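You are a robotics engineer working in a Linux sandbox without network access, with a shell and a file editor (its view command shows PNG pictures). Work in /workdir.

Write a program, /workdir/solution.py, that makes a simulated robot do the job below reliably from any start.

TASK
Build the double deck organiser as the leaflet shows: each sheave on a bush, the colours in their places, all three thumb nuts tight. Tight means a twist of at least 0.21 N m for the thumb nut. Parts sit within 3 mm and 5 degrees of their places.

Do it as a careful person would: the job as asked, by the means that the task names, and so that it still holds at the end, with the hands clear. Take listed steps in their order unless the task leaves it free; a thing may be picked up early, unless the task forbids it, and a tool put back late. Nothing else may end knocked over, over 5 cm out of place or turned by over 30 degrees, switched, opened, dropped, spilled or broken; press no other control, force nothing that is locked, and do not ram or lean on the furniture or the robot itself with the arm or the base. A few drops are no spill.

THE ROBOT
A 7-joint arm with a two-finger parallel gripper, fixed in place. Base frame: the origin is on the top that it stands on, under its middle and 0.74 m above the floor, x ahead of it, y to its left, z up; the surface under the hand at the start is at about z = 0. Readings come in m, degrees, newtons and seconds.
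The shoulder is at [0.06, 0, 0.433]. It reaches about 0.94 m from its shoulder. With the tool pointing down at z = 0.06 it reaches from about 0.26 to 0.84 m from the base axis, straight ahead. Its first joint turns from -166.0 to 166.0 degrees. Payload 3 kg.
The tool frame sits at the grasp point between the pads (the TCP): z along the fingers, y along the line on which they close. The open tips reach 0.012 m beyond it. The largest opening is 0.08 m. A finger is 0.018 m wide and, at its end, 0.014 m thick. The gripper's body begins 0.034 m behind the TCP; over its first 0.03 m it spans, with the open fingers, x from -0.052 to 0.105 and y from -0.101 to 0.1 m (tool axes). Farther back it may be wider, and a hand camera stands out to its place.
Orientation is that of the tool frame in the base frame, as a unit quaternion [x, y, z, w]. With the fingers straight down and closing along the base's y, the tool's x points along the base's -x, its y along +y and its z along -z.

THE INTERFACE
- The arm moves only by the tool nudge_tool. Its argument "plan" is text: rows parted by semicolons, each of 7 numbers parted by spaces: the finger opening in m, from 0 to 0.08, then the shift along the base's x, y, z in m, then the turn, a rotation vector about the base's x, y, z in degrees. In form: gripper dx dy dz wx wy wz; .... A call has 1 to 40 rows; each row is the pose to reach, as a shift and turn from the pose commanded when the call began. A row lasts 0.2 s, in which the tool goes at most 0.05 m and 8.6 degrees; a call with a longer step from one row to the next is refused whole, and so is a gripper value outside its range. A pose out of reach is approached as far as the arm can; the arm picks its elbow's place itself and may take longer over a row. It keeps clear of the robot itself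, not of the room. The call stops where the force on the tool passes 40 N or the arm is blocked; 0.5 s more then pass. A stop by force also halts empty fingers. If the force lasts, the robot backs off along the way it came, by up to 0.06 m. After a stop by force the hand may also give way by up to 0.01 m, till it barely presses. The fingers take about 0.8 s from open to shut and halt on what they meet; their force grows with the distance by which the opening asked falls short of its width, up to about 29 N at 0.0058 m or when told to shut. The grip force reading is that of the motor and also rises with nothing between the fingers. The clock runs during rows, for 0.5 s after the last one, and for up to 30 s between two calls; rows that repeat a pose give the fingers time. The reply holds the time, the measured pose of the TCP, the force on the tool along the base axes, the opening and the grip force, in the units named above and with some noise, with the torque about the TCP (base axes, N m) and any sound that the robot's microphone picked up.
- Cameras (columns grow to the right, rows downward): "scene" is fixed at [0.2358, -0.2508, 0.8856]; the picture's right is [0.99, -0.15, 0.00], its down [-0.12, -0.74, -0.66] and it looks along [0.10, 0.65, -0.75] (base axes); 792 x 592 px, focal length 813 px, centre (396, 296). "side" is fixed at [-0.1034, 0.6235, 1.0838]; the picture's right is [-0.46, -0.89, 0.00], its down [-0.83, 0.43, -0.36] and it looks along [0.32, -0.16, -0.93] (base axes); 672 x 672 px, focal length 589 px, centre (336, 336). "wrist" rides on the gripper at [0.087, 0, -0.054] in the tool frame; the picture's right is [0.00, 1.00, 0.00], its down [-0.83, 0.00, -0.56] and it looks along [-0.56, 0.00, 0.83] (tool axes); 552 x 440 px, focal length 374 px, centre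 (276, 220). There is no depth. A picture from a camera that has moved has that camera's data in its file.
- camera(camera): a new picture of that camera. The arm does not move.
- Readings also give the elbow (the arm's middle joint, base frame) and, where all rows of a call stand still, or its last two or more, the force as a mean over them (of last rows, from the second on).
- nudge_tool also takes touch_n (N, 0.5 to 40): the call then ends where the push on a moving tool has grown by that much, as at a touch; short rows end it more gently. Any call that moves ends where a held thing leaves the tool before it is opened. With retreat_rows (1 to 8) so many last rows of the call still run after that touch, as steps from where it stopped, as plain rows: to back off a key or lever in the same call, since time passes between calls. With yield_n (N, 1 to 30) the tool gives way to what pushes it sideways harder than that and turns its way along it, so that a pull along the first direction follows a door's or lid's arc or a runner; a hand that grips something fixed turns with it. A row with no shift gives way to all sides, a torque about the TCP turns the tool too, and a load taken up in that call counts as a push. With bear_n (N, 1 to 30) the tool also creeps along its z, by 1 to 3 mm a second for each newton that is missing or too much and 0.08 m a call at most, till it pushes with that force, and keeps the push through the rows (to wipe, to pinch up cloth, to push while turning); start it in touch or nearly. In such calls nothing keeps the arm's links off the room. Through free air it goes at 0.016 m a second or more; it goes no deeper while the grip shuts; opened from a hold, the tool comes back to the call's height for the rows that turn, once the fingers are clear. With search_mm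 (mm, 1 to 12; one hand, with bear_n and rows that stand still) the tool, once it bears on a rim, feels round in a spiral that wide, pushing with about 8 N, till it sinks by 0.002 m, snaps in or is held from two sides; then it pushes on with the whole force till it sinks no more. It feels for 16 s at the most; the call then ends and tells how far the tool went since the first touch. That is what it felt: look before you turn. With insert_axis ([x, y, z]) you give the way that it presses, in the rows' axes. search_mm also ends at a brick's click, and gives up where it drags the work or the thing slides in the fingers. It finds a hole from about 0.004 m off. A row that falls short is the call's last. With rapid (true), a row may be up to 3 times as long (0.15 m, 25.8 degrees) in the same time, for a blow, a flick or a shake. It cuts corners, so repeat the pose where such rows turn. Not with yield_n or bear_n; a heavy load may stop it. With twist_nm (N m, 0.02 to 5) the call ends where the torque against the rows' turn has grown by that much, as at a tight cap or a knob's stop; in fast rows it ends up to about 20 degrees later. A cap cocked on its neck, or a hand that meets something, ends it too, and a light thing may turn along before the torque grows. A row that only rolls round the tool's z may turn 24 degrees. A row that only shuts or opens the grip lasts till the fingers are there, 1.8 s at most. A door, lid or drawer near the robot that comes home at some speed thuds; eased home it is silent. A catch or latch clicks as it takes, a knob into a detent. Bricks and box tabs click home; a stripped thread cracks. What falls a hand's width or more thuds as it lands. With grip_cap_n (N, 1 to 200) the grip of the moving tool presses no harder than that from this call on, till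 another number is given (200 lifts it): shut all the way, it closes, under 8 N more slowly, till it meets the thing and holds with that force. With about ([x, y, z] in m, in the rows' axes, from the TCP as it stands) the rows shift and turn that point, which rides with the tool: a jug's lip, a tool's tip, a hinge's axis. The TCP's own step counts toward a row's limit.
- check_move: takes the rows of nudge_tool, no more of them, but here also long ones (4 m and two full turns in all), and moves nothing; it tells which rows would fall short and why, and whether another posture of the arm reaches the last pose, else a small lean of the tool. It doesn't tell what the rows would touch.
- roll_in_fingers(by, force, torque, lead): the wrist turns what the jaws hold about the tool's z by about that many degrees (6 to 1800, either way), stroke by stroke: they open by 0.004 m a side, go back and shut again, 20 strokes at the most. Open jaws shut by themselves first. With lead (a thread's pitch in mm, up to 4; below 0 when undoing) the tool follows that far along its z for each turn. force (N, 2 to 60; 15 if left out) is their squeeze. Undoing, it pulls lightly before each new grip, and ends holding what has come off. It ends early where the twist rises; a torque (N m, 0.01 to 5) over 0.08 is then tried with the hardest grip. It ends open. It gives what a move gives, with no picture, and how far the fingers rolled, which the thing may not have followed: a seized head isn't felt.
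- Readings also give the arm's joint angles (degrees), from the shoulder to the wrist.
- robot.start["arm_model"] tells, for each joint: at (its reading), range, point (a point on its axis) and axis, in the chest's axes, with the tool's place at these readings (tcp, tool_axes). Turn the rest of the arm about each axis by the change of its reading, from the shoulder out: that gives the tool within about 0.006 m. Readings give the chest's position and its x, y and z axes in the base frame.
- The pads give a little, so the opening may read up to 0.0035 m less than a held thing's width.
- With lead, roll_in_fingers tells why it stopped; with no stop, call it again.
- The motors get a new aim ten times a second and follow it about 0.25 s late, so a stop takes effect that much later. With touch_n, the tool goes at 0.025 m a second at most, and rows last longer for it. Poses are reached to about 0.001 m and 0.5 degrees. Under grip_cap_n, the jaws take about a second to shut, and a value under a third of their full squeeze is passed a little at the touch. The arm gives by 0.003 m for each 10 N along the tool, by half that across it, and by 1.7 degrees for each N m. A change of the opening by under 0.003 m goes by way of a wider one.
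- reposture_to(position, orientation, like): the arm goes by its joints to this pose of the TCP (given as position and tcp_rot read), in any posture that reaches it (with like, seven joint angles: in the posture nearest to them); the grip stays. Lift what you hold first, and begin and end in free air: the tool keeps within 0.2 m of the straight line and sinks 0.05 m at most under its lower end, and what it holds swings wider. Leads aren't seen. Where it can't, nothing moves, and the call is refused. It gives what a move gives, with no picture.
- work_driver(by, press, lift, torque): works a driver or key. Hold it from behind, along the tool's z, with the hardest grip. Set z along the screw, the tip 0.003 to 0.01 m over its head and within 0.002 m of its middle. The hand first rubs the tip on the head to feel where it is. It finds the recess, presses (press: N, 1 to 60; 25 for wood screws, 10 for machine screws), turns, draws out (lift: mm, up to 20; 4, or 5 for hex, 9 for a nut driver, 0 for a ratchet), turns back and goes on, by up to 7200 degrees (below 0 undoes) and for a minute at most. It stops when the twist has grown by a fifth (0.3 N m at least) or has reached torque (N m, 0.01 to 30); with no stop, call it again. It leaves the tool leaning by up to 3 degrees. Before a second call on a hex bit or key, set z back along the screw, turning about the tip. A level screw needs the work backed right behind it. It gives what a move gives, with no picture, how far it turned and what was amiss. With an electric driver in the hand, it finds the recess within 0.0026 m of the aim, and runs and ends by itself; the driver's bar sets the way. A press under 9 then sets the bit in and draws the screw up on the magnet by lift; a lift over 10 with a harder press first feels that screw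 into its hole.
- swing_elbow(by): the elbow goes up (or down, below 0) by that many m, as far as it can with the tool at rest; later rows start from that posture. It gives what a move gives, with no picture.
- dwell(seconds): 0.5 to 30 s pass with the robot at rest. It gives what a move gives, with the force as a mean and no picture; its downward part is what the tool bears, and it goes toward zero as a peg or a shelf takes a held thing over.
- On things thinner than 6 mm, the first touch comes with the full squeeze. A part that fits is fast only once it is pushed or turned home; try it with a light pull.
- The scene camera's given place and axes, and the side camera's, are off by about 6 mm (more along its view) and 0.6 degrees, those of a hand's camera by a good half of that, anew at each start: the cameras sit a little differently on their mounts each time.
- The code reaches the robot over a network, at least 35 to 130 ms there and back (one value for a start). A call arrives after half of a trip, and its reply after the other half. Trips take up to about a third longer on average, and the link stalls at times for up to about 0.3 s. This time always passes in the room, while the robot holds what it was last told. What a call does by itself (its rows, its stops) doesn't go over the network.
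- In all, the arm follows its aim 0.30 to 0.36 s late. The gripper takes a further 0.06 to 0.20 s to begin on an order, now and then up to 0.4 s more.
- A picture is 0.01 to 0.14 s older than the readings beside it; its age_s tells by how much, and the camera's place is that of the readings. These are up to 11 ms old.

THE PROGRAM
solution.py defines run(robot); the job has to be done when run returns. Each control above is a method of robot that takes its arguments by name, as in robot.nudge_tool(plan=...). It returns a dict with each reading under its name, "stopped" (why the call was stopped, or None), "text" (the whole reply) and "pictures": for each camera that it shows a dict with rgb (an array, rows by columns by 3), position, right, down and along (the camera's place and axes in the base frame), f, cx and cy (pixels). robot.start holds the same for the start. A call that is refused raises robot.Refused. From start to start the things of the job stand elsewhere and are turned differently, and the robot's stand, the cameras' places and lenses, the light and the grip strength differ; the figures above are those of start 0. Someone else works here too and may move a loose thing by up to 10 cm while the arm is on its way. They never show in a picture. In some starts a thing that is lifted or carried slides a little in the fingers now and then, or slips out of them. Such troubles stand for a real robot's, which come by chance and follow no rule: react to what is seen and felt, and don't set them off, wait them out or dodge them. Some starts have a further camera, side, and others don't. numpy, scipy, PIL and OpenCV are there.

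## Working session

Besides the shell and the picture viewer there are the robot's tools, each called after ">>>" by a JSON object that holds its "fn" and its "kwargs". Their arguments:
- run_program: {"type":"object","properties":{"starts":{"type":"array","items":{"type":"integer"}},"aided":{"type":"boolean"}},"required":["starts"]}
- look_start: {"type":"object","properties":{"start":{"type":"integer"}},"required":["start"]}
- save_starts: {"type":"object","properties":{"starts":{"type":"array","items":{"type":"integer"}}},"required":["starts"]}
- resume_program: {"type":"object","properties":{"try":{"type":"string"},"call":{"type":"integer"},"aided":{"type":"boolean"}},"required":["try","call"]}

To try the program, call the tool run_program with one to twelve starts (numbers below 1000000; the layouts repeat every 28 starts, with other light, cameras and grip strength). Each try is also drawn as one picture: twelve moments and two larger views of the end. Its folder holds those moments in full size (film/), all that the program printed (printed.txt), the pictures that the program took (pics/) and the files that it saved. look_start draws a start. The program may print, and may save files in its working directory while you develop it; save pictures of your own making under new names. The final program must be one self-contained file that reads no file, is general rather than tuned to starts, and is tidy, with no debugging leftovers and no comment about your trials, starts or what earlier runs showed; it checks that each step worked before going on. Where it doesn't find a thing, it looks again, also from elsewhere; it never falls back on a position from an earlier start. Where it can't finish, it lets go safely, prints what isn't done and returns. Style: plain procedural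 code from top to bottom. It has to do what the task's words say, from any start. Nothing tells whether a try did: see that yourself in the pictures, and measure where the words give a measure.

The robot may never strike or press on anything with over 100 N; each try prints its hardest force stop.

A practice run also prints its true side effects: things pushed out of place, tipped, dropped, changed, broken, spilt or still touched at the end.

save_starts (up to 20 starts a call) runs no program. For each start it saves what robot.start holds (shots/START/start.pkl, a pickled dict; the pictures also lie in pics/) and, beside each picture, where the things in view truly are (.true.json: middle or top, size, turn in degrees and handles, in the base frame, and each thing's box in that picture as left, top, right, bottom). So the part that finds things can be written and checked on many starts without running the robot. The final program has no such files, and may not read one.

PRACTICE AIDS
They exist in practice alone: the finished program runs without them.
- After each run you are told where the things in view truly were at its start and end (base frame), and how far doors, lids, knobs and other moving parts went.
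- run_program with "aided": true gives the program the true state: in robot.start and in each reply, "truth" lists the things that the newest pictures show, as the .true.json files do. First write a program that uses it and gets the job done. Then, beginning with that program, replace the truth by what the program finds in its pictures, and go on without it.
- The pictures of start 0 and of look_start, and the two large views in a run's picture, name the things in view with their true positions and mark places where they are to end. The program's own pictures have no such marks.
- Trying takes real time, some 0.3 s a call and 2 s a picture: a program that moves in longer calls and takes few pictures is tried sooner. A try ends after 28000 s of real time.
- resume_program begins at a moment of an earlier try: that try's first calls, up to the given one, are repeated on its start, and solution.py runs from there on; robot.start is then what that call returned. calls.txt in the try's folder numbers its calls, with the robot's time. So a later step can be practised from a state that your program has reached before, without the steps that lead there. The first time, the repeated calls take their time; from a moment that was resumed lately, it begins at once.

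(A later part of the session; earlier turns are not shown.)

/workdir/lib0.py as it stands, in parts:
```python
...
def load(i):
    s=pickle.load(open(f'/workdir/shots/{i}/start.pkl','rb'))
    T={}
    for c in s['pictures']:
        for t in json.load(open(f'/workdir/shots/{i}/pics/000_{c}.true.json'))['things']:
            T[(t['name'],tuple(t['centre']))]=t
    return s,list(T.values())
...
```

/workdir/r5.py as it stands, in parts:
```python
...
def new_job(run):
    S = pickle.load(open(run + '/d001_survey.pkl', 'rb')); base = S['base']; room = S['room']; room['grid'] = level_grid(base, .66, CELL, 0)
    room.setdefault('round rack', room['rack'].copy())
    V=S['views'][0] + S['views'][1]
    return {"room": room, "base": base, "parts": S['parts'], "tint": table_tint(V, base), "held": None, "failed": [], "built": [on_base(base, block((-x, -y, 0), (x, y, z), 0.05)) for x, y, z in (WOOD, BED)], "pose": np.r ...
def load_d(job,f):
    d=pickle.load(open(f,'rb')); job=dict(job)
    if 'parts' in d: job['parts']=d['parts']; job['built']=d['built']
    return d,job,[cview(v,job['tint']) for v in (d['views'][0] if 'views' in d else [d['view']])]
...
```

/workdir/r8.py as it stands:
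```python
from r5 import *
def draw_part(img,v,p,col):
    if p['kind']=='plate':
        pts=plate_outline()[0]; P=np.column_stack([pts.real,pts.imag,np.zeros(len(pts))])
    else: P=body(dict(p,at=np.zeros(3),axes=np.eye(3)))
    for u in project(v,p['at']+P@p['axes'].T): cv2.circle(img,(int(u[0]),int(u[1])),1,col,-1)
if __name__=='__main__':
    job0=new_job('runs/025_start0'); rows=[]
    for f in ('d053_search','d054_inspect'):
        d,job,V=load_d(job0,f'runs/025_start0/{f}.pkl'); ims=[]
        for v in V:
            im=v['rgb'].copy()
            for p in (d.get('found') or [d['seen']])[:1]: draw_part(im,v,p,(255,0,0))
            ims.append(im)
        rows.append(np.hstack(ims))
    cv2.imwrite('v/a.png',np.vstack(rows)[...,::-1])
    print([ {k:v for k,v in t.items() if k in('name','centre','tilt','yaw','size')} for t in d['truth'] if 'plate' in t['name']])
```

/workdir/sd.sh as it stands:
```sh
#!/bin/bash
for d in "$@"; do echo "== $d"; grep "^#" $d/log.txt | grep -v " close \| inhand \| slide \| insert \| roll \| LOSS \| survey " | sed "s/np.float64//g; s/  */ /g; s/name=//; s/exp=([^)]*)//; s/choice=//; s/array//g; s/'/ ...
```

>>> {"fn": "run_program", "kwargs": {"starts": [10,17,22,24,0,6,20,26], "aided": true}}

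```text
start 10: the program ran to its end; ended at 2821 s after 1227 calls; force stops 0; side effects: none; picture: runs/028_start10/film.png
truly, at the start (base frame, m): axle bush middle [0.071, 0.66, 0.008], turned -132.0 degrees; red sheave middle [0.191, 0.252, 0.007], turned 32.0 degrees; axle bush middle [0.214, 0.151, 0.008], turned 5.0 degrees; white sheave middle [0.306, 0.172, 0.007], turned 141.0 degrees; axle bush middle [0.392, 0.357, 0.008], turned -22.0 degrees; green sheave middle [0.109, 0.269, 0.007], turned -179.0 degrees; middle plate middle [0.138, 0.425, 0.017], turned -90.0 degrees; axle bush middle [0.389, 0.534, 0.008], turned -47.0 degrees; yellow sheave middle [0.047, 0.36, 0.007], turned -170.0 degrees; axle bush middle [0.27, 0.437, 0.008], turned 100.0 degrees; blue sheave middle [0.331, 0.252, 0.007], turned -11.0 degrees; axle bush middle [0.173, 0.652, 0.008], turned 28.0 degrees; black sheave middle [-0.008, 0.509, 0.007], turned 120.0 degrees; cover plate middle [0.212, 0.425, 0.017], turned -90.0 degrees; thumb nut middle [0.07, 0.489, 0.008], turned 162.0 degrees; thumb nut middle [0.321, 0.694, 0.008], turned 4.0 degrees
truly, at the end (base frame, m): axle bush middle [0.325, 0.363, 0.05], turned -105.0 degrees; red sheave middle [0.325, 0.488, 0.029], turned 117.0 degrees; axle bush middle [0.325, 0.425, 0.05], turned -75.0 degrees; white sheave middle [0.325, 0.425, 0.029], turned 145.0 degrees; axle bush middle [0.325, 0.425, 0.03], turned 53.0 degrees; green sheave middle [0.325, 0.363, 0.029], turned 26.0 degrees; middle plate middle [0.324, 0.426, 0.04], turned -90.0 degrees; axle bush middle [0.325, 0.363, 0.03], turned 32.0 degrees; yellow sheave middle [0.325, 0.488, 0.05], turned -145.0 degrees; axle bush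 middle [0.325, 0.487, 0.029], turned 12.0 degrees; blue sheave middle [0.324, 0.425, 0.05], turned -11.0 degrees; axle bush middle [0.325, 0.488, 0.05], turned 30.0 degrees; black sheave middle [0.325, 0.363, 0.05], turned 54.0 degrees; cover plate middle [0.324, 0.426, 0.061], turned -90.0 degrees; thumb nut middle [0.325, 0.425, 0.071], turned 65.0 degrees; thumb nut middle [0.595, 0.713, 0.014], turned -1.0 degrees
the black sheave left the fingers
the cover plate left the fingers
the cover plate left the fingers
the nut left the fingers
not done: nut

start 17: the program ran to its end; ended at 1556 s after 607 calls; force stops 0; side effects: none; picture: runs/028_start17/film.png
truly, at the start (base frame, m): axle bush middle [0.121, 0.551, 0.008], turned -33.0 degrees; red sheave middle [0.039, 0.486, 0.007], turned 0.0 degrees; axle bush middle [0.431, 0.662, 0.008], turned 106.0 degrees; white sheave middle [0.469, 0.136, 0.007], turned -58.0 degrees; axle bush middle [0.204, 0.219, 0.008], turned 133.0 degrees; green sheave middle [0.083, 0.309, 0.007], turned -156.0 degrees; middle plate middle [0.193, 0.473, 0.017], turned -84.0 degrees; axle bush middle [0.37, 0.64, 0.008], turned -4.0 degrees; yellow sheave middle [0.269, 0.297, 0.007], turned 38.0 degrees; axle bush middle [0.289, 0.678, 0.008], turned -63.0 degrees; blue sheave middle [0.378, 0.226, 0.007], turned -147.0 degrees; axle bush middle [0.169, 0.638, 0.008], turned 2.0 degrees; black sheave middle [0.276, 0.179, 0.007], turned -131.0 degrees; cover plate middle [0.266, 0.481, 0.017], turned -84.0 degrees; thumb nut middle [0.05, 0.597, 0.008], turned -26.0 degrees; thumb nut middle [0.361, 0.593, 0.008], turned -122.0 degrees
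truly, at the end (base frame, m): axle bush middle [0.375, 0.425, 0.05], turned -55.0 degrees; red sheave middle [0.376, 0.488, 0.029], turned 0.0 degrees; axle bush middle [0.375, 0.425, 0.03], turned 86.0 degrees; white sheave middle [0.375, 0.425, 0.029], turned -43.0 degrees; axle bush middle [0.375, 0.487, 0.05], turned -7.0 degrees; green sheave middle [0.376, 0.363, 0.029], turned 64.0 degrees; middle plate middle [0.375, 0.425, 0.04], turned -90.0 degrees; axle bush middle [0.375, 0.487, 0.03], turned -10.0 degrees; yellow sheave middle [0.375, 0.487, 0.05], turned 41.0 degrees; axle bush middle [0.375, 0.363, 0.03], turned -44.0 degrees; blue sheave middle [0.375, 0.425, 0.05], turned -122.0 degrees; axle bush middle [0.375, 0.363, 0.05], turned 2.0 degrees; black sheave middle [0.375, 0.363, 0.05], turned -120.0 degrees; cover plate middle [0.375, 0.426, 0.061], turned -90.0 degrees; thumb nut middle [0.375, 0.363, 0.071], turned -46.0 degrees; thumb nut middle [0.375, 0.487, 0.071], turned -168.0 degrees
the middle plate left the fingers
the bush left the fingers
the cover plate left the fingers
the organiser is built and its nuts are tight

start 22: the program ran to its end; ended at 1550 s after 648 calls; force stops 1, the hardest at 40 N; side effects: none; picture: runs/028_start22/film.png
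truly, at the start (base frame, m): axle bush middle [0.131, 0.282, 0.008], turned 108.0 degrees; red sheave middle [0.082, 0.419, 0.007], turned 98.0 degrees; axle bush middle [0.176, 0.677, 0.008], turned 177.0 degrees; white sheave middle [0.47, 0.133, 0.007], turned -54.0 degrees; axle bush middle [0.181, 0.623, 0.008], turned -174.0 degrees; green sheave middle [0.415, 0.246, 0.007], turned 168.0 degrees; middle plate middle [0.188, 0.425, 0.017], turned -90.0 degrees; axle bush middle [0.335, 0.59, 0.008], turned -120.0 degrees; yellow sheave middle [0.264, 0.27, 0.007], turned 95.0 degrees; axle bush middle [0.12, 0.627, 0.008], turned 122.0 degrees; blue sheave middle [0.356, 0.165, 0.007], turned -141.0 degrees; axle bush middle [0.321, 0.371, 0.008], turned 15.0 degrees; black sheave middle [0.185, 0.27, 0.007], turned -90.0 degrees; cover plate middle [0.262, 0.425, 0.017], turned -90.0 degrees; thumb nut middle [0.229, 0.556, 0.008], turned -117.0 degrees; thumb nut middle [0.255, 0.645, 0.008], turned 29.0 degrees
truly, at the end (base frame, m): axle bush middle [0.131, 0.282, 0.008], turned 108.0 degrees; red sheave middle [0.376, 0.487, 0.029], turned 98.0 degrees; axle bush middle [0.176, 0.677, 0.008], turned 177.0 degrees; white sheave middle [0.376, 0.425, 0.029], turned -37.0 degrees; axle bush middle [0.375, 0.363, 0.03], turned -176.0 degrees; green sheave middle [0.376, 0.363, 0.029], turned -158.0 degrees; middle plate middle [0.319, 0.28, 0.02], turned -83.0 degrees; axle bush middle [0.376, 0.425, 0.03], turned -119.0 degrees; yellow sheave middle [0.264, 0.27, 0.007], turned 95.0 degrees; axle bush middle [0.12, 0.627, 0.008], turned 122.0 degrees; blue sheave middle [0.356, 0.164, 0.007], turned -141.0 degrees; axle bush middle [0.375, 0.487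, 0.03], turned 112.0 degrees; black sheave middle [0.185, 0.27, 0.007], turned -90.0 degrees; cover plate middle [0.26, 0.424, 0.017], turned -91.0 degrees; thumb nut middle [0.229, 0.556, 0.008], turned -117.0 degrees; thumb nut middle [0.255, 0.645, 0.008], turned 29.0 degrees
the middle plate left the fingers
not done: middle plate, bush, bush, bush, yellow sheave, blue sheave, black sheave, cover plate, nut, nut, nut

start 24: the program ran to its end; ended at 1733 s after 654 calls; force stops 0; side effects: none; picture: runs/028_start24/film.png
truly, at the start (base frame, m): axle bush middle [0.082, 0.609, 0.008], turned 115.0 degrees; red sheave middle [0.216, 0.193, 0.007], turned -78.0 degrees; axle bush middle [0.323, 0.494, 0.008], turned 128.0 degrees; white sheave middle [0.444, 0.147, 0.007], turned 152.0 degrees; axle bush middle [0.432, 0.279, 0.008], turned -18.0 degrees; green sheave middle [0.071, 0.373, 0.007], turned 50.0 degrees; middle plate middle [0.188, 0.425, 0.017], turned -90.0 degrees; axle bush middle [0.237, 0.579, 0.008], turned 39.0 degrees; yellow sheave middle [0.322, 0.151, 0.007], turned -90.0 degrees; axle bush middle [0.027, 0.519, 0.008], turned 34.0 degrees; blue sheave middle [0.366, 0.231, 0.007], turned 0.0 degrees; axle bush middle [0.435, 0.604, 0.008], turned -3.0 degrees; black sheave middle [0.262, 0.278, 0.007], turned -57.0 degrees; cover plate middle [0.262, 0.425, 0.017], turned -90.0 degrees; thumb nut middle [0.155, 0.568, 0.008], turned 26.0 degrees; thumb nut middle [0.285, 0.663, 0.008], turned 89.0 degrees
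truly, at the end (base frame, m): axle bush middle [0.375, 0.425, 0.05], turned 91.0 degrees; red sheave middle [0.375, 0.487, 0.029], turned -143.0 degrees; axle bush middle [0.375, 0.487, 0.029], turned 39.0 degrees; white sheave middle [0.375, 0.426, 0.029], turned 163.0 degrees; axle bush middle [0.375, 0.425, 0.029], turned 87.0 degrees; green sheave middle [0.375, 0.363, 0.029], turned 50.0 degrees; middle plate middle [0.375, 0.426, 0.04], turned -90.0 degrees; axle bush middle [0.375, 0.487, 0.05], turned 39.0 degrees; yellow sheave middle [0.375, 0.487, 0.05], turned 10.0 degrees; axle bush middle [0.375, 0.363, 0.05], turned 33.0 degrees; blue sheave middle [0.375, 0.426, 0.05], turned 10.0 degrees; axle bush middle [0.375, 0.363, 0.029], turned 72.0 degrees; black sheave middle [0.375, 0.364, 0.05], turned -57.0 degrees; cover plate middle [0.374, 0.425, 0.061], turned -90.0 degrees; thumb nut middle [0.375, 0.363, 0.071], turned -25.0 degrees; thumb nut middle [0.375, 0.425, 0.071], turned 69.0 degrees
the middle plate left the fingers
the bush left the fingers
the cover plate left the fingers
the nut left the fingers
the organiser is built and its nuts are tight

start 0: the program ran to its end; ended at 2229 s after 906 calls; force stops 0; side effects: none; picture: runs/028_start0/film.png
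truly, at the start (base frame, m): axle bush middle [0.061, 0.574, 0.008], turned 21.0 degrees; red sheave middle [0.236, 0.342, 0.007], turned -104.0 degrees; axle bush middle [0.335, 0.692, 0.008], turned -141.0 degrees; white sheave middle [0.529, 0.153, 0.007], turned 35.0 degrees; axle bush middle [0.436, 0.439, 0.008], turned 156.0 degrees; green sheave middle [0.065, 0.437, 0.007], turned 167.0 degrees; middle plate middle [0.19, 0.501, 0.017], turned -90.0 degrees; axle bush middle [0.39, 0.678, 0.008], turned 3.0 degrees; yellow sheave middle [0.226, 0.195, 0.007], turned -13.0 degrees; axle bush middle [0.205, 0.664, 0.008], turned 20.0 degrees; blue sheave middle [0.337, 0.225, 0.007], turned 124.0 degrees; axle bush middle [0.396, 0.627, 0.008], turned -69.0 degrees; black sheave middle [0.14, 0.304, 0.007], turned -123.0 degrees; cover plate middle [0.264, 0.5, 0.017], turned -90.0 degrees; thumb nut middle [0.284, 0.668, 0.008], turned 70.0 degrees; thumb nut middle [0.413, 0.251, 0.008], turned -103.0 degrees
truly, at the end (base frame, m): axle bush middle [0.375, 0.363, 0.05], turned -161.0 degrees; red sheave middle [0.375, 0.487, 0.029], turned -104.0 degrees; axle bush middle [0.375, 0.487, 0.05], turned -137.0 degrees; white sheave middle [0.375, 0.425, 0.029], turned 81.0 degrees; axle bush middle [0.375, 0.487, 0.029], turned -115.0 degrees; green sheave middle [0.375, 0.363, 0.029], turned 168.0 degrees; middle plate middle [0.375, 0.426, 0.04], turned -90.0 degrees; axle bush middle [0.375, 0.363, 0.029], turned -12.0 degrees; yellow sheave middle [0.375, 0.487, 0.05], turned -73.0 degrees; axle bush middle [0.375, 0.425, 0.05], turned 18.0 degrees; blue sheave middle [0.375, 0.426, 0.05], turned 98.0 degrees; axle bush middle [0.374, 0.425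, 0.029], turned -101.0 degrees; black sheave middle [0.375, 0.363, 0.05], turned -147.0 degrees; cover plate middle [0.375, 0.425, 0.061], turned -90.0 degrees; thumb nut middle [0.375, 0.425, 0.071], turned 50.0 degrees; thumb nut middle [0.375, 0.487, 0.071], turned -11.0 degrees
the white sheave left the fingers
the bush left the fingers
the bush left the fingers
the bush left the fingers
the blue sheave left the fingers
the nut left the fingers
the organiser is built and its nuts are tight

start 6: the program ran to its end; ended at 1912 s after 785 calls; force stops 0; side effects: none; picture: runs/028_start6/film.png
truly, at the start (base frame, m): axle bush middle [0.432, 0.535, 0.008], turned -130.0 degrees; red sheave middle [0.206, 0.277, 0.007], turned -77.0 degrees; axle bush middle [0.107, 0.358, 0.008], turned -75.0 degrees; white sheave middle [0.301, 0.257, 0.007], turned -112.0 degrees; axle bush middle [0.259, 0.342, 0.008], turned 44.0 degrees; green sheave middle [0.092, 0.263, 0.007], turned -60.0 degrees; middle plate middle [0.205, 0.475, 0.017], turned -91.0 degrees; axle bush middle [0.081, 0.675, 0.008], turned -147.0 degrees; yellow sheave middle [0.238, 0.165, 0.007], turned -47.0 degrees; axle bush middle [0.387, 0.599, 0.008], turned 68.0 degrees; blue sheave middle [0.417, 0.245, 0.007], turned 164.0 degrees; axle bush middle [0.173, 0.682, 0.008], turned 15.0 degrees; black sheave middle [0.037, 0.518, 0.007], turned 58.0 degrees; cover plate middle [0.279, 0.473, 0.017], turned -91.0 degrees; thumb nut middle [0.201, 0.624, 0.008], turned -48.0 degrees; thumb nut middle [0.442, 0.452, 0.008], turned 110.0 degrees
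truly, at the end (base frame, m): axle bush middle [0.375, 0.488, 0.029], turned -50.0 degrees; red sheave middle [0.374, 0.488, 0.029], turned -77.0 degrees; axle bush middle [0.375, 0.487, 0.05], turned -76.0 degrees; white sheave middle [0.375, 0.425, 0.029], turned -112.0 degrees; axle bush middle [0.375, 0.425, 0.029], turned 54.0 degrees; green sheave middle [0.375, 0.364, 0.029], turned 53.0 degrees; middle plate middle [0.375, 0.426, 0.04], turned -90.0 degrees; axle bush middle [0.375, 0.364, 0.05], turned -147.0 degrees; yellow sheave middle [0.375, 0.488, 0.05], turned 109.0 degrees; axle bush middle [0.375, 0.364, 0.029], turned 35.0 degrees; blue sheave middle [0.375, 0.426, 0.05], turned -86.0 degrees; axle bush middle [0.375, 0.426, 0.05], turned 19.0 degrees; black sheave middle [0.375, 0.364, 0.05], turned 59.0 degrees; cover plate middle [0.375, 0.425, 0.061], turned -90.0 degrees; thumb nut middle [0.375, 0.363, 0.071], turned -77.0 degrees; thumb nut middle [0.375, 0.487, 0.071], turned 173.0 degrees
the bush left the fingers
the green sheave left the fingers
the cover plate left the fingers
the nut left the fingers
the nut left the fingers
the nut left the fingers
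the organiser is built and its nuts are tight

start 20: the program ran to its end; ended at 2306 s after 1038 calls; force stops 0; side effects: none; picture: runs/028_start20/film.png
truly, at the start (base frame, m): axle bush middle [0.067, 0.603, 0.008], turned 58.0 degrees; red sheave middle [0.512, 0.159, 0.007], turned 91.0 degrees; axle bush middle [0.439, 0.475, 0.008], turned -65.0 degrees; white sheave middle [0.43, 0.159, 0.007], turned -102.0 degrees; axle bush middle [0.093, 0.446, 0.008], turned -35.0 degrees; green sheave middle [0.115, 0.304, 0.007], turned -125.0 degrees; middle plate middle [0.195, 0.444, 0.017], turned -95.0 degrees; axle bush middle [0.217, 0.597, 0.008], turned -172.0 degrees; yellow sheave middle [0.324, 0.154, 0.007], turned -124.0 degrees; axle bush middle [0.355, 0.68, 0.008], turned -117.0 degrees; blue sheave middle [0.381, 0.266, 0.007], turned 81.0 degrees; axle bush middle [0.329, 0.64, 0.008], turned -96.0 degrees; black sheave middle [0.226, 0.255, 0.007], turned 60.0 degrees; cover plate middle [0.268, 0.438, 0.017], turned -95.0 degrees; thumb nut middle [0.067, 0.545, 0.008], turned -126.0 degrees; thumb nut middle [0.381, 0.604, 0.008], turned -19.0 degrees
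truly, at the end (base frame, m): axle bush middle [0.375, 0.363, 0.05], turned 60.0 degrees; red sheave middle [0.376, 0.487, 0.029], turned 135.0 degrees; axle bush middle [0.375, 0.487, 0.029], turned 19.0 degrees; white sheave middle [0.375, 0.425, 0.029], turned -98.0 degrees; axle bush middle [0.375, 0.425, 0.05], turned -36.0 degrees; green sheave middle [0.375, 0.363, 0.029], turned 101.0 degrees; middle plate middle [0.375, 0.426, 0.04], turned -90.0 degrees; axle bush middle [0.375, 0.363, 0.03], turned 126.0 degrees; yellow sheave middle [0.375, 0.488, 0.05], turned 33.0 degrees; axle bush middle [0.375, 0.488, 0.05], turned -118.0 degrees; blue sheave middle [0.375, 0.426, 0.05], turned 81.0 degrees; axle bush middle [0.375, 0.425, 0.03], turned -92.0 degrees; black sheave middle [0.375, 0.363, 0.05], turned 59.0 degrees; cover plate middle [0.374, 0.425, 0.061], turned -90.0 degrees; thumb nut middle [0.375, 0.425, 0.071], turned -43.0 degrees; thumb nut middle [0.375, 0.487, 0.071], turned -82.0 degrees
the bush left the fingers
the middle plate left the fingers
the cover plate left the fingers
the nut left the fingers
not done: nut

start 26: the program ran to its end; ended at 1389 s after 544 calls; force stops 0; side effects: none; picture: runs/028_start26/film.png
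truly, at the start (base frame, m): axle bush middle [0.189, -0.246, 0.008], turned 112.0 degrees; red sheave middle [0.253, -0.266, 0.007], turned -172.0 degrees; axle bush middle [0.578, -0.411, 0.008], turned 110.0 degrees; white sheave middle [0.128, -0.475, 0.007], turned 27.0 degrees; axle bush middle [0.605, -0.326, 0.008], turned -148.0 degrees; green sheave middle [0.197, -0.182, 0.007], turned 175.0 degrees; middle plate middle [0.408, -0.188, 0.017], turned -172.0 degrees; axle bush middle [0.694, -0.536, 0.008], turned -99.0 degrees; yellow sheave middle [0.272, -0.342, 0.007], turned -69.0 degrees; axle bush middle [0.484, -0.092, 0.008], turned 120.0 degrees; blue sheave middle [0.218, -0.421, 0.007], turned 101.0 degrees; axle bush middle [0.654, -0.337, 0.008], turned -32.0 degrees; black sheave middle [0.242, -0.088, 0.007], turned -20.0 degrees; cover plate middle [0.419, -0.261, 0.017], turned -172.0 degrees; thumb nut middle [0.529, -0.12, 0.008], turned 169.0 degrees; thumb nut middle [0.626, -0.412, 0.008], turned -113.0 degrees
truly, at the end (base frame, m): axle bush middle [0.487, -0.375, 0.051], turned -103.0 degrees; red sheave middle [0.487, -0.374, 0.029], turned -152.0 degrees; axle bush middle [0.487, -0.375, 0.03], turned 161.0 degrees; white sheave middle [0.426, -0.374, 0.029], turned 33.0 degrees; axle bush middle [0.425, -0.375, 0.03], turned -148.0 degrees; green sheave middle [0.363, -0.375, 0.029], turned 31.0 degrees; middle plate middle [0.425, -0.375, 0.04], turned 180.0 degrees; axle bush middle [0.694, -0.536, 0.008], turned -99.0 degrees; yellow sheave middle [0.272, -0.342, 0.007], turned -69.0 degrees; axle bush middle [0.425, -0.375, 0.051], turned 120.0 degrees; blue sheave middle [0.218, -0.421, 0.007], turned 101.0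 degrees; axle bush middle [0.363, -0.375, 0.03], turned -32.0 degrees; black sheave middle [0.242, -0.088, 0.007], turned -20.0 degrees; cover plate middle [0.419, -0.259, 0.017], turned -172.0 degrees; thumb nut middle [0.529, -0.12, 0.008], turned 169.0 degrees; thumb nut middle [0.626, -0.412, 0.008], turned -113.0 degrees
the red sheave left the fingers
the middle plate left the fingers
not done: bush, yellow sheave, blue sheave, black sheave, cover plate, nut, nut, nut
```

```bash
cd /workdir; W=150 ./sd.sh runs/028_start22 | tail -42 | grep -v "search.*\] $"; grep -n "passed its limit" -B3 -A3 runs/028_start22/log.txt | cut -c1-190
```

```text
#56 inspect middle n=3  seen=(0.3138,0.3352,0.0188 t89 s0.60 err[ 0 -1 -1] T90)
#57 drag middle {(0.851), ([ 0.314, 0.335, 0.051, 75. , 0. , 0. ]), o: (0.0), way: ([ 0.008, -0.06 , 0. ])}
#58 inspect middle n=3  seen=(0.3216,0.2757,0.0189 t89 s0.62 err[ 0 0 -1] T90)
#59 drag middle {(0.47), ([ 0.322, 0.276, 0.051, -5. , 0. , 0. ]), o: (0.0), way: ([0. , 0.06, 0. ])}
#60 inspect middle n=3  seen=(0.3219,0.3353,0.0191 t89 s0.57 err[ 0 0 -1] T90)
#61 drag middle {(0.933), ([ 0.322, 0.335, 0.051, 75. , 0. , 0. ]), o: (0.0), way: ([-0. , -0.06, 0. ])}
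#62 inspect middle n=3  seen=(0.3218,0.2752,0.0193 t89 s0.61 err[ 0 0 -1] T90)
#63 drag middle {(0.332), ([ 0.322, 0.275, 0.051, 10. , 0. , 0. ]), o: (0.0), way: ([0. , 0.06, 0. ])}
#64 inspect middle n=3  seen=(0.3233,0.3354,0.0185 t89 s0.62 err[ 0 0 -1] T90)
#65 drag middle {(0.653), ([ 0.323, 0.335, 0.051, 175. , 0. , 0. ]), o: (0.0), way: ([-0. , -0.06, 0. ])}
#66 inspect middle n=3  seen=-
#68 search middle place=[0.322 0.276 0.008] (0.3249,0.2750,0.0215 t74 s0.54 err[2 0 2] T90)
#69 inspect middle n=3  seen=(0.3229,0.2754,0.0194 t90 s0.66 err[ 0 0 -1] T90)
#70 drag middle {(0.086), ([ 0.323, 0.275, 0.051, 75. , 0. , 0. ]), o: (0.0), way: ([-0.007, 0.06 , 0. ])}
#71 inspect middle n=3  seen=(0.3206,0.2908,0.0189 t89 s0.60 err[ 0 0 -1] T90)
#72 drag middle {(0.86), ([ 0.321, 0.291, 0.051, -10. , 0. , 0. ]), o: (0.0), way: ([-0.008, 0.06 , 0. ])}
#73 inspect middle n=3  seen=-
#75 search middle place=[0.313 0.35 0.008] (0.4160,0.3993,0.0329 t80 s0.48 err[102 52 13] T90)
#76 inspect middle n=3  seen=-
#77 inspect middle n=3  seen=-
#79 search middle place=[0.313 0.35 0.008] (0.3318,0.4382,0.0266 t86 s0.50 err[18 91 7] T90)
#80 inspect middle n=3  seen=-
#81 inspect middle n=3  seen=-
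#85 search middle place=[0.313 0.15 0.008] (0.3121,0.3465,0.0232 t83 s0.60 err[-2 -1 3] T90)
#86 inspect middle n=3  seen=(0.3139,0.3468,0.0189 t89 s0.62 err[ 0 0 -1] T90)
#87 drag middle {(0.619), ([ 0.314, 0.347, 0.051, 15. , 0. , 0. ]), o: (0.0), way: ([ 0.007, -0.06 , -0. ])}
#88 inspect middle n=3  seen=(0.3216,0.2877,0.0191 t89 s0.61 err[ 0 0 -1] T90)
#89 drag middle {(1.292), ([ 0.322, 0.288, 0.051, 95. , 0. , 0. ]), o: (0.0), way: ([0. , 0.03, 0. ])}
#90 inspect middle n=3  seen=(0.3220,0.3098,0.0191 t89 s0.67 err[ 0 0 -1] T90)
#91 drag middle {(1.557), ([ 0.322, 0.31 , 0.051, -10. , 0. , 0. ]), o: (0.0), way: ([-0.004, 0.03 , 0. ])}
#92 inspect middle n=3  seen=(0.3185,0.3391,0.0193 t89 s0.63 err[-1 -1 -1] T90)
#93 drag middle {(0.825), ([ 0.318, 0.339, 0.051, 60. , 0. , 0. ]), o: (0.0), way: ([-0. , -0.06, 0. ])}
#94 inspect middle n=3  seen=(0.3186,0.2798,0.0187 t89 s0.59 err[ 0 0 -1] T90)
#95 drag middle {(0.872), ([ 0.319, 0.28 , 0.051, 25. , 0. , 0. ]), o: (0.0), way: ([0. , 0.06, 0. ])}
#96 inspect middle n=3  seen=(0.3190,0.3396,0.0187 t90 s0.65 err[ 0 0 -1] T90)
#97 drag middle {(0.52), ([ 0.319, 0.34 , 0.051, 190. , 0. , 0. ]), o: (0.0), way: ([-0. , -0.06, 0. ])}
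320-#70 drag name=middle plate choice={'cost': np.float64(0.086), 'pose': array([ 0.323,  0.275,  0.051, 75.   ,  0.   ,  0.   ]), 'opening': np.float64(0.0), 'way': array([-0.007,  0.06 ,  
321-  435 nudge 5 {'touch_n': 4.0} t936/1153 [0.3242, 0.2749, 0.0709] F[0.7, 0.6, -0.1] o0.0 j3 2 j7 -46 el 0.66  
322-  436 nudge 18 {'touch_n': 3.0} t940/1154 [0.3234, 0.2767, 0.0524] F[0.7, -0.5, 1.0] o0.0 j3 4 j7 -46 el 0.65 stopped in row 16: TOUCH 
323:  437 nudge 40 {'bear_n': 3.0, 'insert_axis': [0.0, 0.0, -1.0]} t943/1156 [0.3213, 0.2935, 0.0526] F[0.5, 0.2, -0.4] o0.0006 j3 2 j7 -44 el 0.65 stopped in row 15: the force on the tool 
324-  438 nudge 7  t946/1157 [0.3218, 0.2929, 0.1362] F[-0.1, -0.3, 0.9] o0.0001 j3 -8 j7 -40 el 0.71  
325-  440 nudge 3  t947/1158 [0.3097, 0.2504, 0.1348] F[0.2, -0.3, 0.3] o0.0001 j3 -5 j7 -44 el 0.72  
326-  443 nudge 12  t950/1161 [0.2797, 0.28, 0.1369] F[0.2, -0.1, -0.2] o0.0001 j3 -17 j7 8 el 0.72  
```

```bash
cd /workdir && W=150 ./sd.sh runs/028_start10 | grep -v "search.*\] $" | grep -n nut | tail -24;  W=150 ./sd.sh runs/028_start20 | grep -v "search.*\] $" | tail -32
```

```text
132:#235 inspect nut n=0  seen=-
133:#236 inspect nut n=0  seen=-
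134:#238 search nut place=[0.15 0.04 0.008] (0.1699,-0.0346,0.0214 t171 s0.47 err[-155 -460 -50] T0)
135:#239 inspect nut n=3  seen=-
136:#241 search nut place=[0.35 0.04 0.008] (0.1719,-0.0357,0.0229 t162 s0.47 err[-153 -461 -48] T0)
137:#242 inspect nut n=0  seen=-
138:#244 search nut place=[0.15 0.24 0.008] (0.2062,0.0188,0.0824 t87 s0.35 err[-119 -406 11] T0)
139:#245 inspect nut n=3  seen=-
140:#246 inspect nut n=3  seen=(0.1693,0.0040,0.0140 t90 s0.40 err[-156 -421 -57] T0)
141:#247 drag nut None
142:#248 inspect nut n=0  seen=-
143:#250 search nut place=[0.169 0.004 0.008] (0.1703,-0.0384,0.0234 t159 s0.49 err[-155 -463 -48] T0)
144:#251 inspect nut n=0  seen=-
145:#252 inspect nut n=0  seen=-
146:#253 inspect nut n=0  seen=-
147:#255 search nut place=[0.169 0.004 0.008] (0.1702,-0.0363,0.0203 t162 s0.50 err[-155 -461 -51] T0)
148:#256 inspect nut n=0  seen=-
149:#258 search nut place=[0.369 0.004 0.008] (0.1617,0.0897,0.0586 t146 s0.53 err[-163 -335 -12] T0)
150:#259 inspect nut n=3  seen=(0.1522,0.0666,0.0507 t123 s0.48 err[-173 -358 -20] T0)
151:#260 drag nut None
152:#261 inspect nut n=3  seen=(0.1488,0.0514,0.0653 t52 s0.55 err[-176 -374 -6] T0)
153:#262 drag nut None
154:#263 inspect nut n=3  seen=(0.1549,0.0696,0.0550 t124 s0.46 err[-170 -355 -16] T0)
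155:#264 drag nut None
#182 inspect nut n=3  seen=(0.1990,-0.0388,0.0140 t90 s0.63 err[-176 -464 -57] T0)
#183 drag nut None
#184 inspect nut n=3  seen=(0.1989,-0.0388,0.0140 t90 s0.63 err[-176 -464 -57] T0)
#185 drag nut None
#186 inspect nut n=3  seen=(0.1990,-0.0388,0.0140 t90 s0.63 err[-176 -464 -57] T0)
#187 drag nut None
#188 inspect nut n=3  seen=(0.1990,-0.0388,0.0140 t90 s0.63 err[-176 -464 -57] T0)
#189 drag nut None
#190 inspect nut n=3  seen=(0.1990,-0.0388,0.0140 t90 s0.63 err[-176 -464 -57] T0)
#191 drag nut None
#192 inspect nut n=3  seen=(0.1990,-0.0388,0.0140 t90 s0.63 err[-176 -464 -57] T0)
#193 drag nut None
#194 inspect nut n=3  seen=(0.1990,-0.0388,0.0140 t90 s0.63 err[-176 -464 -57] T0)
#195 drag nut None
#196 inspect nut n=3  seen=(0.1990,-0.0388,0.0140 t90 s0.63 err[-176 -464 -57] T0)
#197 drag nut None
#198 inspect nut n=3  seen=(0.1989,-0.0388,0.0140 t90 s0.63 err[-176 -464 -57] T0)
#199 drag nut None
#200 inspect nut n=3  seen=(0.1990,-0.0388,0.0140 t90 s0.63 err[-176 -464 -57] T0)
#201 drag nut None
#202 inspect nut n=3  seen=(0.1989,-0.0388,0.0140 t90 s0.64 err[-176 -464 -57] T0)
#203 drag nut None
#204 inspect nut n=3  seen=(0.1990,-0.0388,0.0140 t90 s0.64 err[-176 -464 -57] T0)
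#205 drag nut None
#206 inspect nut n=3  seen=(0.1990,-0.0388,0.0140 t90 s0.63 err[-176 -464 -57] T0)
#207 drag nut None
#208 inspect nut n=3  seen=(0.1990,-0.0388,0.0140 t90 s0.63 err[-176 -464 -57] T0)
#209 drag nut None
#210 inspect nut n=3  seen=(0.1990,-0.0388,0.0140 t90 s0.63 err[-176 -464 -57] T0)
#211 drag nut None
#212 inspect nut n=3  seen=(0.1990,-0.0388,0.0140 t90 s0.63 err[-176 -464 -57] T0)
#213 drag nut None
```

```bash
cd /workdir && W=150 ./sd.sh runs/028_start10 | grep -v "search.*\] $" | tail -62 | head -36; echo; W=150 ./sd.sh runs/028_start20 | grep -v "search.*\] $" | tail -62 | head -30; python3 - <<'E'
import cv2,numpy as np,glob
ims=[cv2.imread(sorted(glob.glob(f'runs/028_start{s}/film/*.png'))[-1]) for s in (10,20,22)]
cv2.imwrite('v/a.png',np.hstack(ims))
E
```

```text
#188 inspect nut n=3  seen=(0.1743,0.0519,0.0458 t127 s0.44 err[-151 -373 -25] T0)
#189 drag nut {(18.684), ([ 0.171, 0.046, 0.078, 180. , 28. , -25. ]), o: (0.0), way: ([-0.008, -0.008, 0. ])}
#190 inspect nut n=3  seen=(0.1636,0.0379,0.0477 t125 s0.45 err[-161 -387 -23] T0)
#191 drag nut None
#192 inspect nut n=0  seen=-
#194 search nut place=[0.164 0.038 0.008] (0.2028,-0.1870,0.0075 t0 s0.46 err[-122 -612 -64] T0)
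#195 inspect nut n=3  seen=-
#196 inspect nut n=0  seen=-
#198 search nut place=[0.164 0.038 0.008] (0.2026,-0.1867,0.0075 t0 s0.46 err[-122 -612 -64] T0)
#199 inspect nut n=0  seen=-
#201 search nut place=[0.364 0.038 0.008] (0.1734,-0.0357,0.0243 t161 s0.47 err[-152 -461 -47] T0)
#202 inspect nut n=0  seen=-
#204 search nut place=[0.164 0.238 0.008] (0.1646,0.0568,0.0608 t133 s0.50 err[-160 -368 -10] T0)
#205 inspect nut n=3  seen=(0.1531,0.0667,0.0522 t125 s0.49 err[-172 -358 -19] T0)
#206 drag nut None
#207 inspect nut n=3  seen=(0.1481,0.0547,0.0650 t51 s0.55 err[-177 -370 -6] T0)
#208 drag nut None
#209 inspect nut n=3  seen=(0.1561,0.0736,0.0564 t124 s0.49 err[-169 -351 -15] T0)
#210 drag nut None
#211 inspect nut n=3  seen=(0.1511,0.0673,0.0722 t50 s0.48 err[-174 -358 1] T0)
#212 drag nut None
#213 inspect nut n=3  seen=(0.1559,0.0724,0.0565 t124 s0.47 err[-169 -353 -14] T0)
#214 drag nut None
#215 inspect nut n=3  seen=(0.1501,0.0653,0.0481 t124 s0.49 err[-175 -360 -23] T0)
#216 drag nut None
#217 inspect nut n=0  seen=-
#219 search nut place=[0.15 0.065 0.008] (0.1717,-0.0354,0.0244 t164 s0.45 err[-153 -460 -47] T0)
#220 inspect nut n=0  seen=-
#221 inspect nut n=0  seen=-
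#223 search nut place=[0.15 0.065 0.008] (0.1699,-0.0361,0.0219 t180 s0.46 err[-155 -461 -49] T0)
#225 search nut place=[0.35 0.065 0.008] (0.1666,-0.0373,0.0173 t180 s0.44 err[-158 -462 -54] T0)
#226 inspect nut n=0  seen=-
#227 inspect nut n=0  seen=-
#229 search nut place=[0.15 0.265 0.008] (0.1593,0.0523,0.0542 t132 s0.49 err[-166 -373 -17] T0)
#230 inspect nut n=3  seen=(0.1502,0.0401,0.0370 t126 s0.46 err[-175 -385 -34] T0)
#231 drag nut None

#134 inspect nut n=3  seen=-
#135 inspect nut n=3  seen=-
#136 inspect nut n=3  seen=-
#140 search nut place=[0.2 0.244 0.008] (0.0008,0.2338,0.0865 t34 s0.32 err[ -66 -311 78] T0)
#141 inspect nut n=3  seen=-
#142 inspect nut n=3  seen=-
#144 search nut place=[0.4 0.044 0.008] (0.1963,-0.0404,0.0095 t136 s0.35 err[ 129 -585 1] T0)
#145 inspect nut n=3  seen=(0.1990,-0.0384,0.0140 t90 s0.62 err[ 132 -583 6] T0)
#146 drag nut None
#147 inspect nut n=3  seen=(0.1974,-0.0388,0.0140 t90 s0.62 err[ 130 -584 6] T0)
#148 drag nut None
#150 inspect nut n=3  seen=(0.3813,0.6032,0.0075 t0 s0.54 err[ 0 -1 -1] T0)
#151 grip nut cost=1.5 o=0.04 square=True pose=[ 0.3813 0.6032 0.016 129.762 -0. 0. ]
#158 twist before=0.04 turned=-24.42 stopped=stopped in row 33: the torque grew by the amount asked; the commanded pose is now the measured one after=
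#159 feel nut excess=0.1 force=[0.6, 0.4, 0.2] touched=True
#160 inspect nut n=3  seen=(0.1988,-0.0384,0.0140 t90 s0.60 err[-176 -525 -57] T0)
#161 drag nut None
#162 inspect nut n=3  seen=(0.1989,-0.0387,0.0140 t90 s0.63 err[-176 -526 -57] T0)
#163 drag nut None
#165 grip nut cost=1.3 o=0.04 square=True pose=[ 0.0674 0.5445 0.016 -15. -0. 0. ]
#172 twist before=-0.03 turned=-16.14 stopped=stopped in row 23: the torque grew by the amount asked; the commanded pose is now the measured one after
#173 feel nut excess=0.3 force=[-1.1, 0.5, -1.1] touched=True
#174 inspect nut n=3  seen=(0.1990,-0.0388,0.0140 t90 s0.63 err[-176 -464 -57] T0)
#175 drag nut None
#176 inspect nut n=3  seen=(0.1990,-0.0390,0.0140 t90 s0.63 err[-176 -464 -57] T0)
#177 drag nut None
#178 inspect nut n=3  seen=(0.1989,-0.0388,0.0140 t90 s0.64 err[-176 -464 -57] T0)
#179 drag nut None
#180 inspect nut n=3  seen=(0.1990,-0.0388,0.0140 t90 s0.64 err[-176 -464 -57] T0)
#181 drag nut None
```

View /workdir/v/a.png

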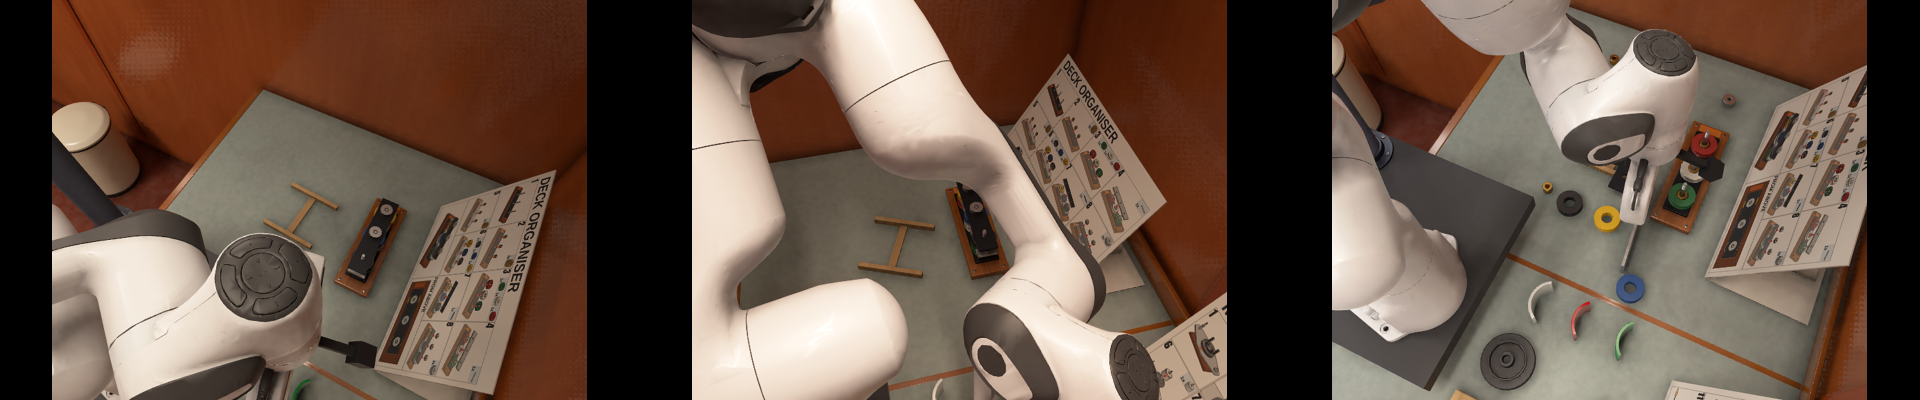

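```bash
cd /workdir && grep "^#" runs/028_start20/log.txt | sed -n '118,136p' | cut -c1-200; cat > r13.py <<'E'
from r8 import *
run='runs/028_start20'
job0=new_job(run)
fs=[f for f in sorted(glob.glob(run+'/d1[23]*_search.pkl'))]
fs=[f for f in fs if pickle.load(open(f,'rb'))['name']=='nut'][::2][:3]
rows=[]
for f in fs:
    d,job,V=load_d(job0,f); print(f,d['place'],[np.round(t['centre'],3) for t in d['truth'] if 'nut' in t['name']])
    rows.append(np.hstack([v['rgb'] for v in V]))
cv2.imwrite('v/a.png',np.vstack(rows)[...,::-1])
E
python3 r13.py
```

```text
#118 search name=nut place=[0.4   0.444 0.024] 
#119 search name=nut place=[0.4   0.444 0.024] (0.4675,0.4234,0.0152 t56 s0.35 err[  87 -181    7] T0) (0.3833,0.6007,0.0203 t151 s0.33 err[ 2 -3 12] T0) (0.4005,0.5923,0.0192 t65 s0.30 err[ 19 -12  1
#120 inspect name=nut n=3 exp=(0.4675,0.4234,0.0152 t56 s0.35 err[  87 -181    7] T0) seen=-
#121 inspect name=nut n=3 exp=(0.3833,0.6007,0.0203 t151 s0.33 err[ 2 -3 12] T0) seen=-
#122 inspect name=nut n=3 exp=(0.4005,0.5923,0.0192 t65 s0.30 err[ 19 -12  11] T0) seen=-
#123 search name=nut place=[0.4   0.444 0.024] 
#124 search name=nut place=[0.4   0.444 0.024] (0.3830,0.5963,0.0215 t0 s0.34 err[ 2 -8 14] T0)
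#125 search name=nut place=[0.4   0.244 0.008] 
#126 search name=nut place=[0.4   0.244 0.008] (0.2677,0.0201,0.0571 t91 s0.41 err[ 201 -525   49] T0) (0.2982,0.0236,0.0643 t46 s0.39 err[ 231 -521   56] T0) (0.2793,0.0202,0.0519 t50 s0.39 err[ 212 
#127 inspect name=nut n=3 exp=(0.2677,0.0201,0.0571 t91 s0.41 err[ 201 -525   49] T0) seen=-
#128 inspect name=nut n=3 exp=(0.2982,0.0236,0.0643 t46 s0.39 err[ 231 -521   56] T0) seen=-
#129 inspect name=nut n=3 exp=(0.2793,0.0202,0.0519 t50 s0.39 err[ 212 -525   44] T0) seen=-
#130 search name=nut place=[0.4   0.644 0.008] 
#131 search name=nut place=[0.4   0.644 0.008] (0.4656,0.4219,0.0097 t52 s0.37 err[  85 -182    2] T0)
#132 search name=nut place=[0.2   0.444 0.008] 
#133 search name=nut place=[0.2   0.444 0.008] (0.3852,0.6235,0.0178 t132 s0.35 err[ 4 20 10] T0) (0.3772,0.5951,0.0202 t42 s0.31 err[-4 -9 12] T0) (0.3821,0.5832,0.0309 t60 s0.31 err[  1 -21  23] T0)
#134 inspect name=nut n=3 exp=(0.3852,0.6235,0.0178 t132 s0.35 err[ 4 20 10] T0) seen=-
#135 inspect name=nut n=3 exp=(0.3772,0.5951,0.0202 t42 s0.31 err[-4 -9 12] T0) seen=-
#136 inspect name=nut n=3 exp=(0.3821,0.5832,0.0309 t60 s0.31 err[  1 -21  23] T0) seen=-
runs/028_start20/d123_search.pkl [0.4   0.444 0.024] [array([0.067, 0.545, 0.008]), array([0.381, 0.604, 0.008])]
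runs/028_start20/d125_search.pkl [0.4   0.244 0.008] [array([0.067, 0.545, 0.008]), array([0.381, 0.604, 0.008])]
runs/028_start20/d130_search.pkl [0.4   0.644 0.008] [array([0.067, 0.545, 0.008]), array([0.381, 0.604, 0.008])]
```

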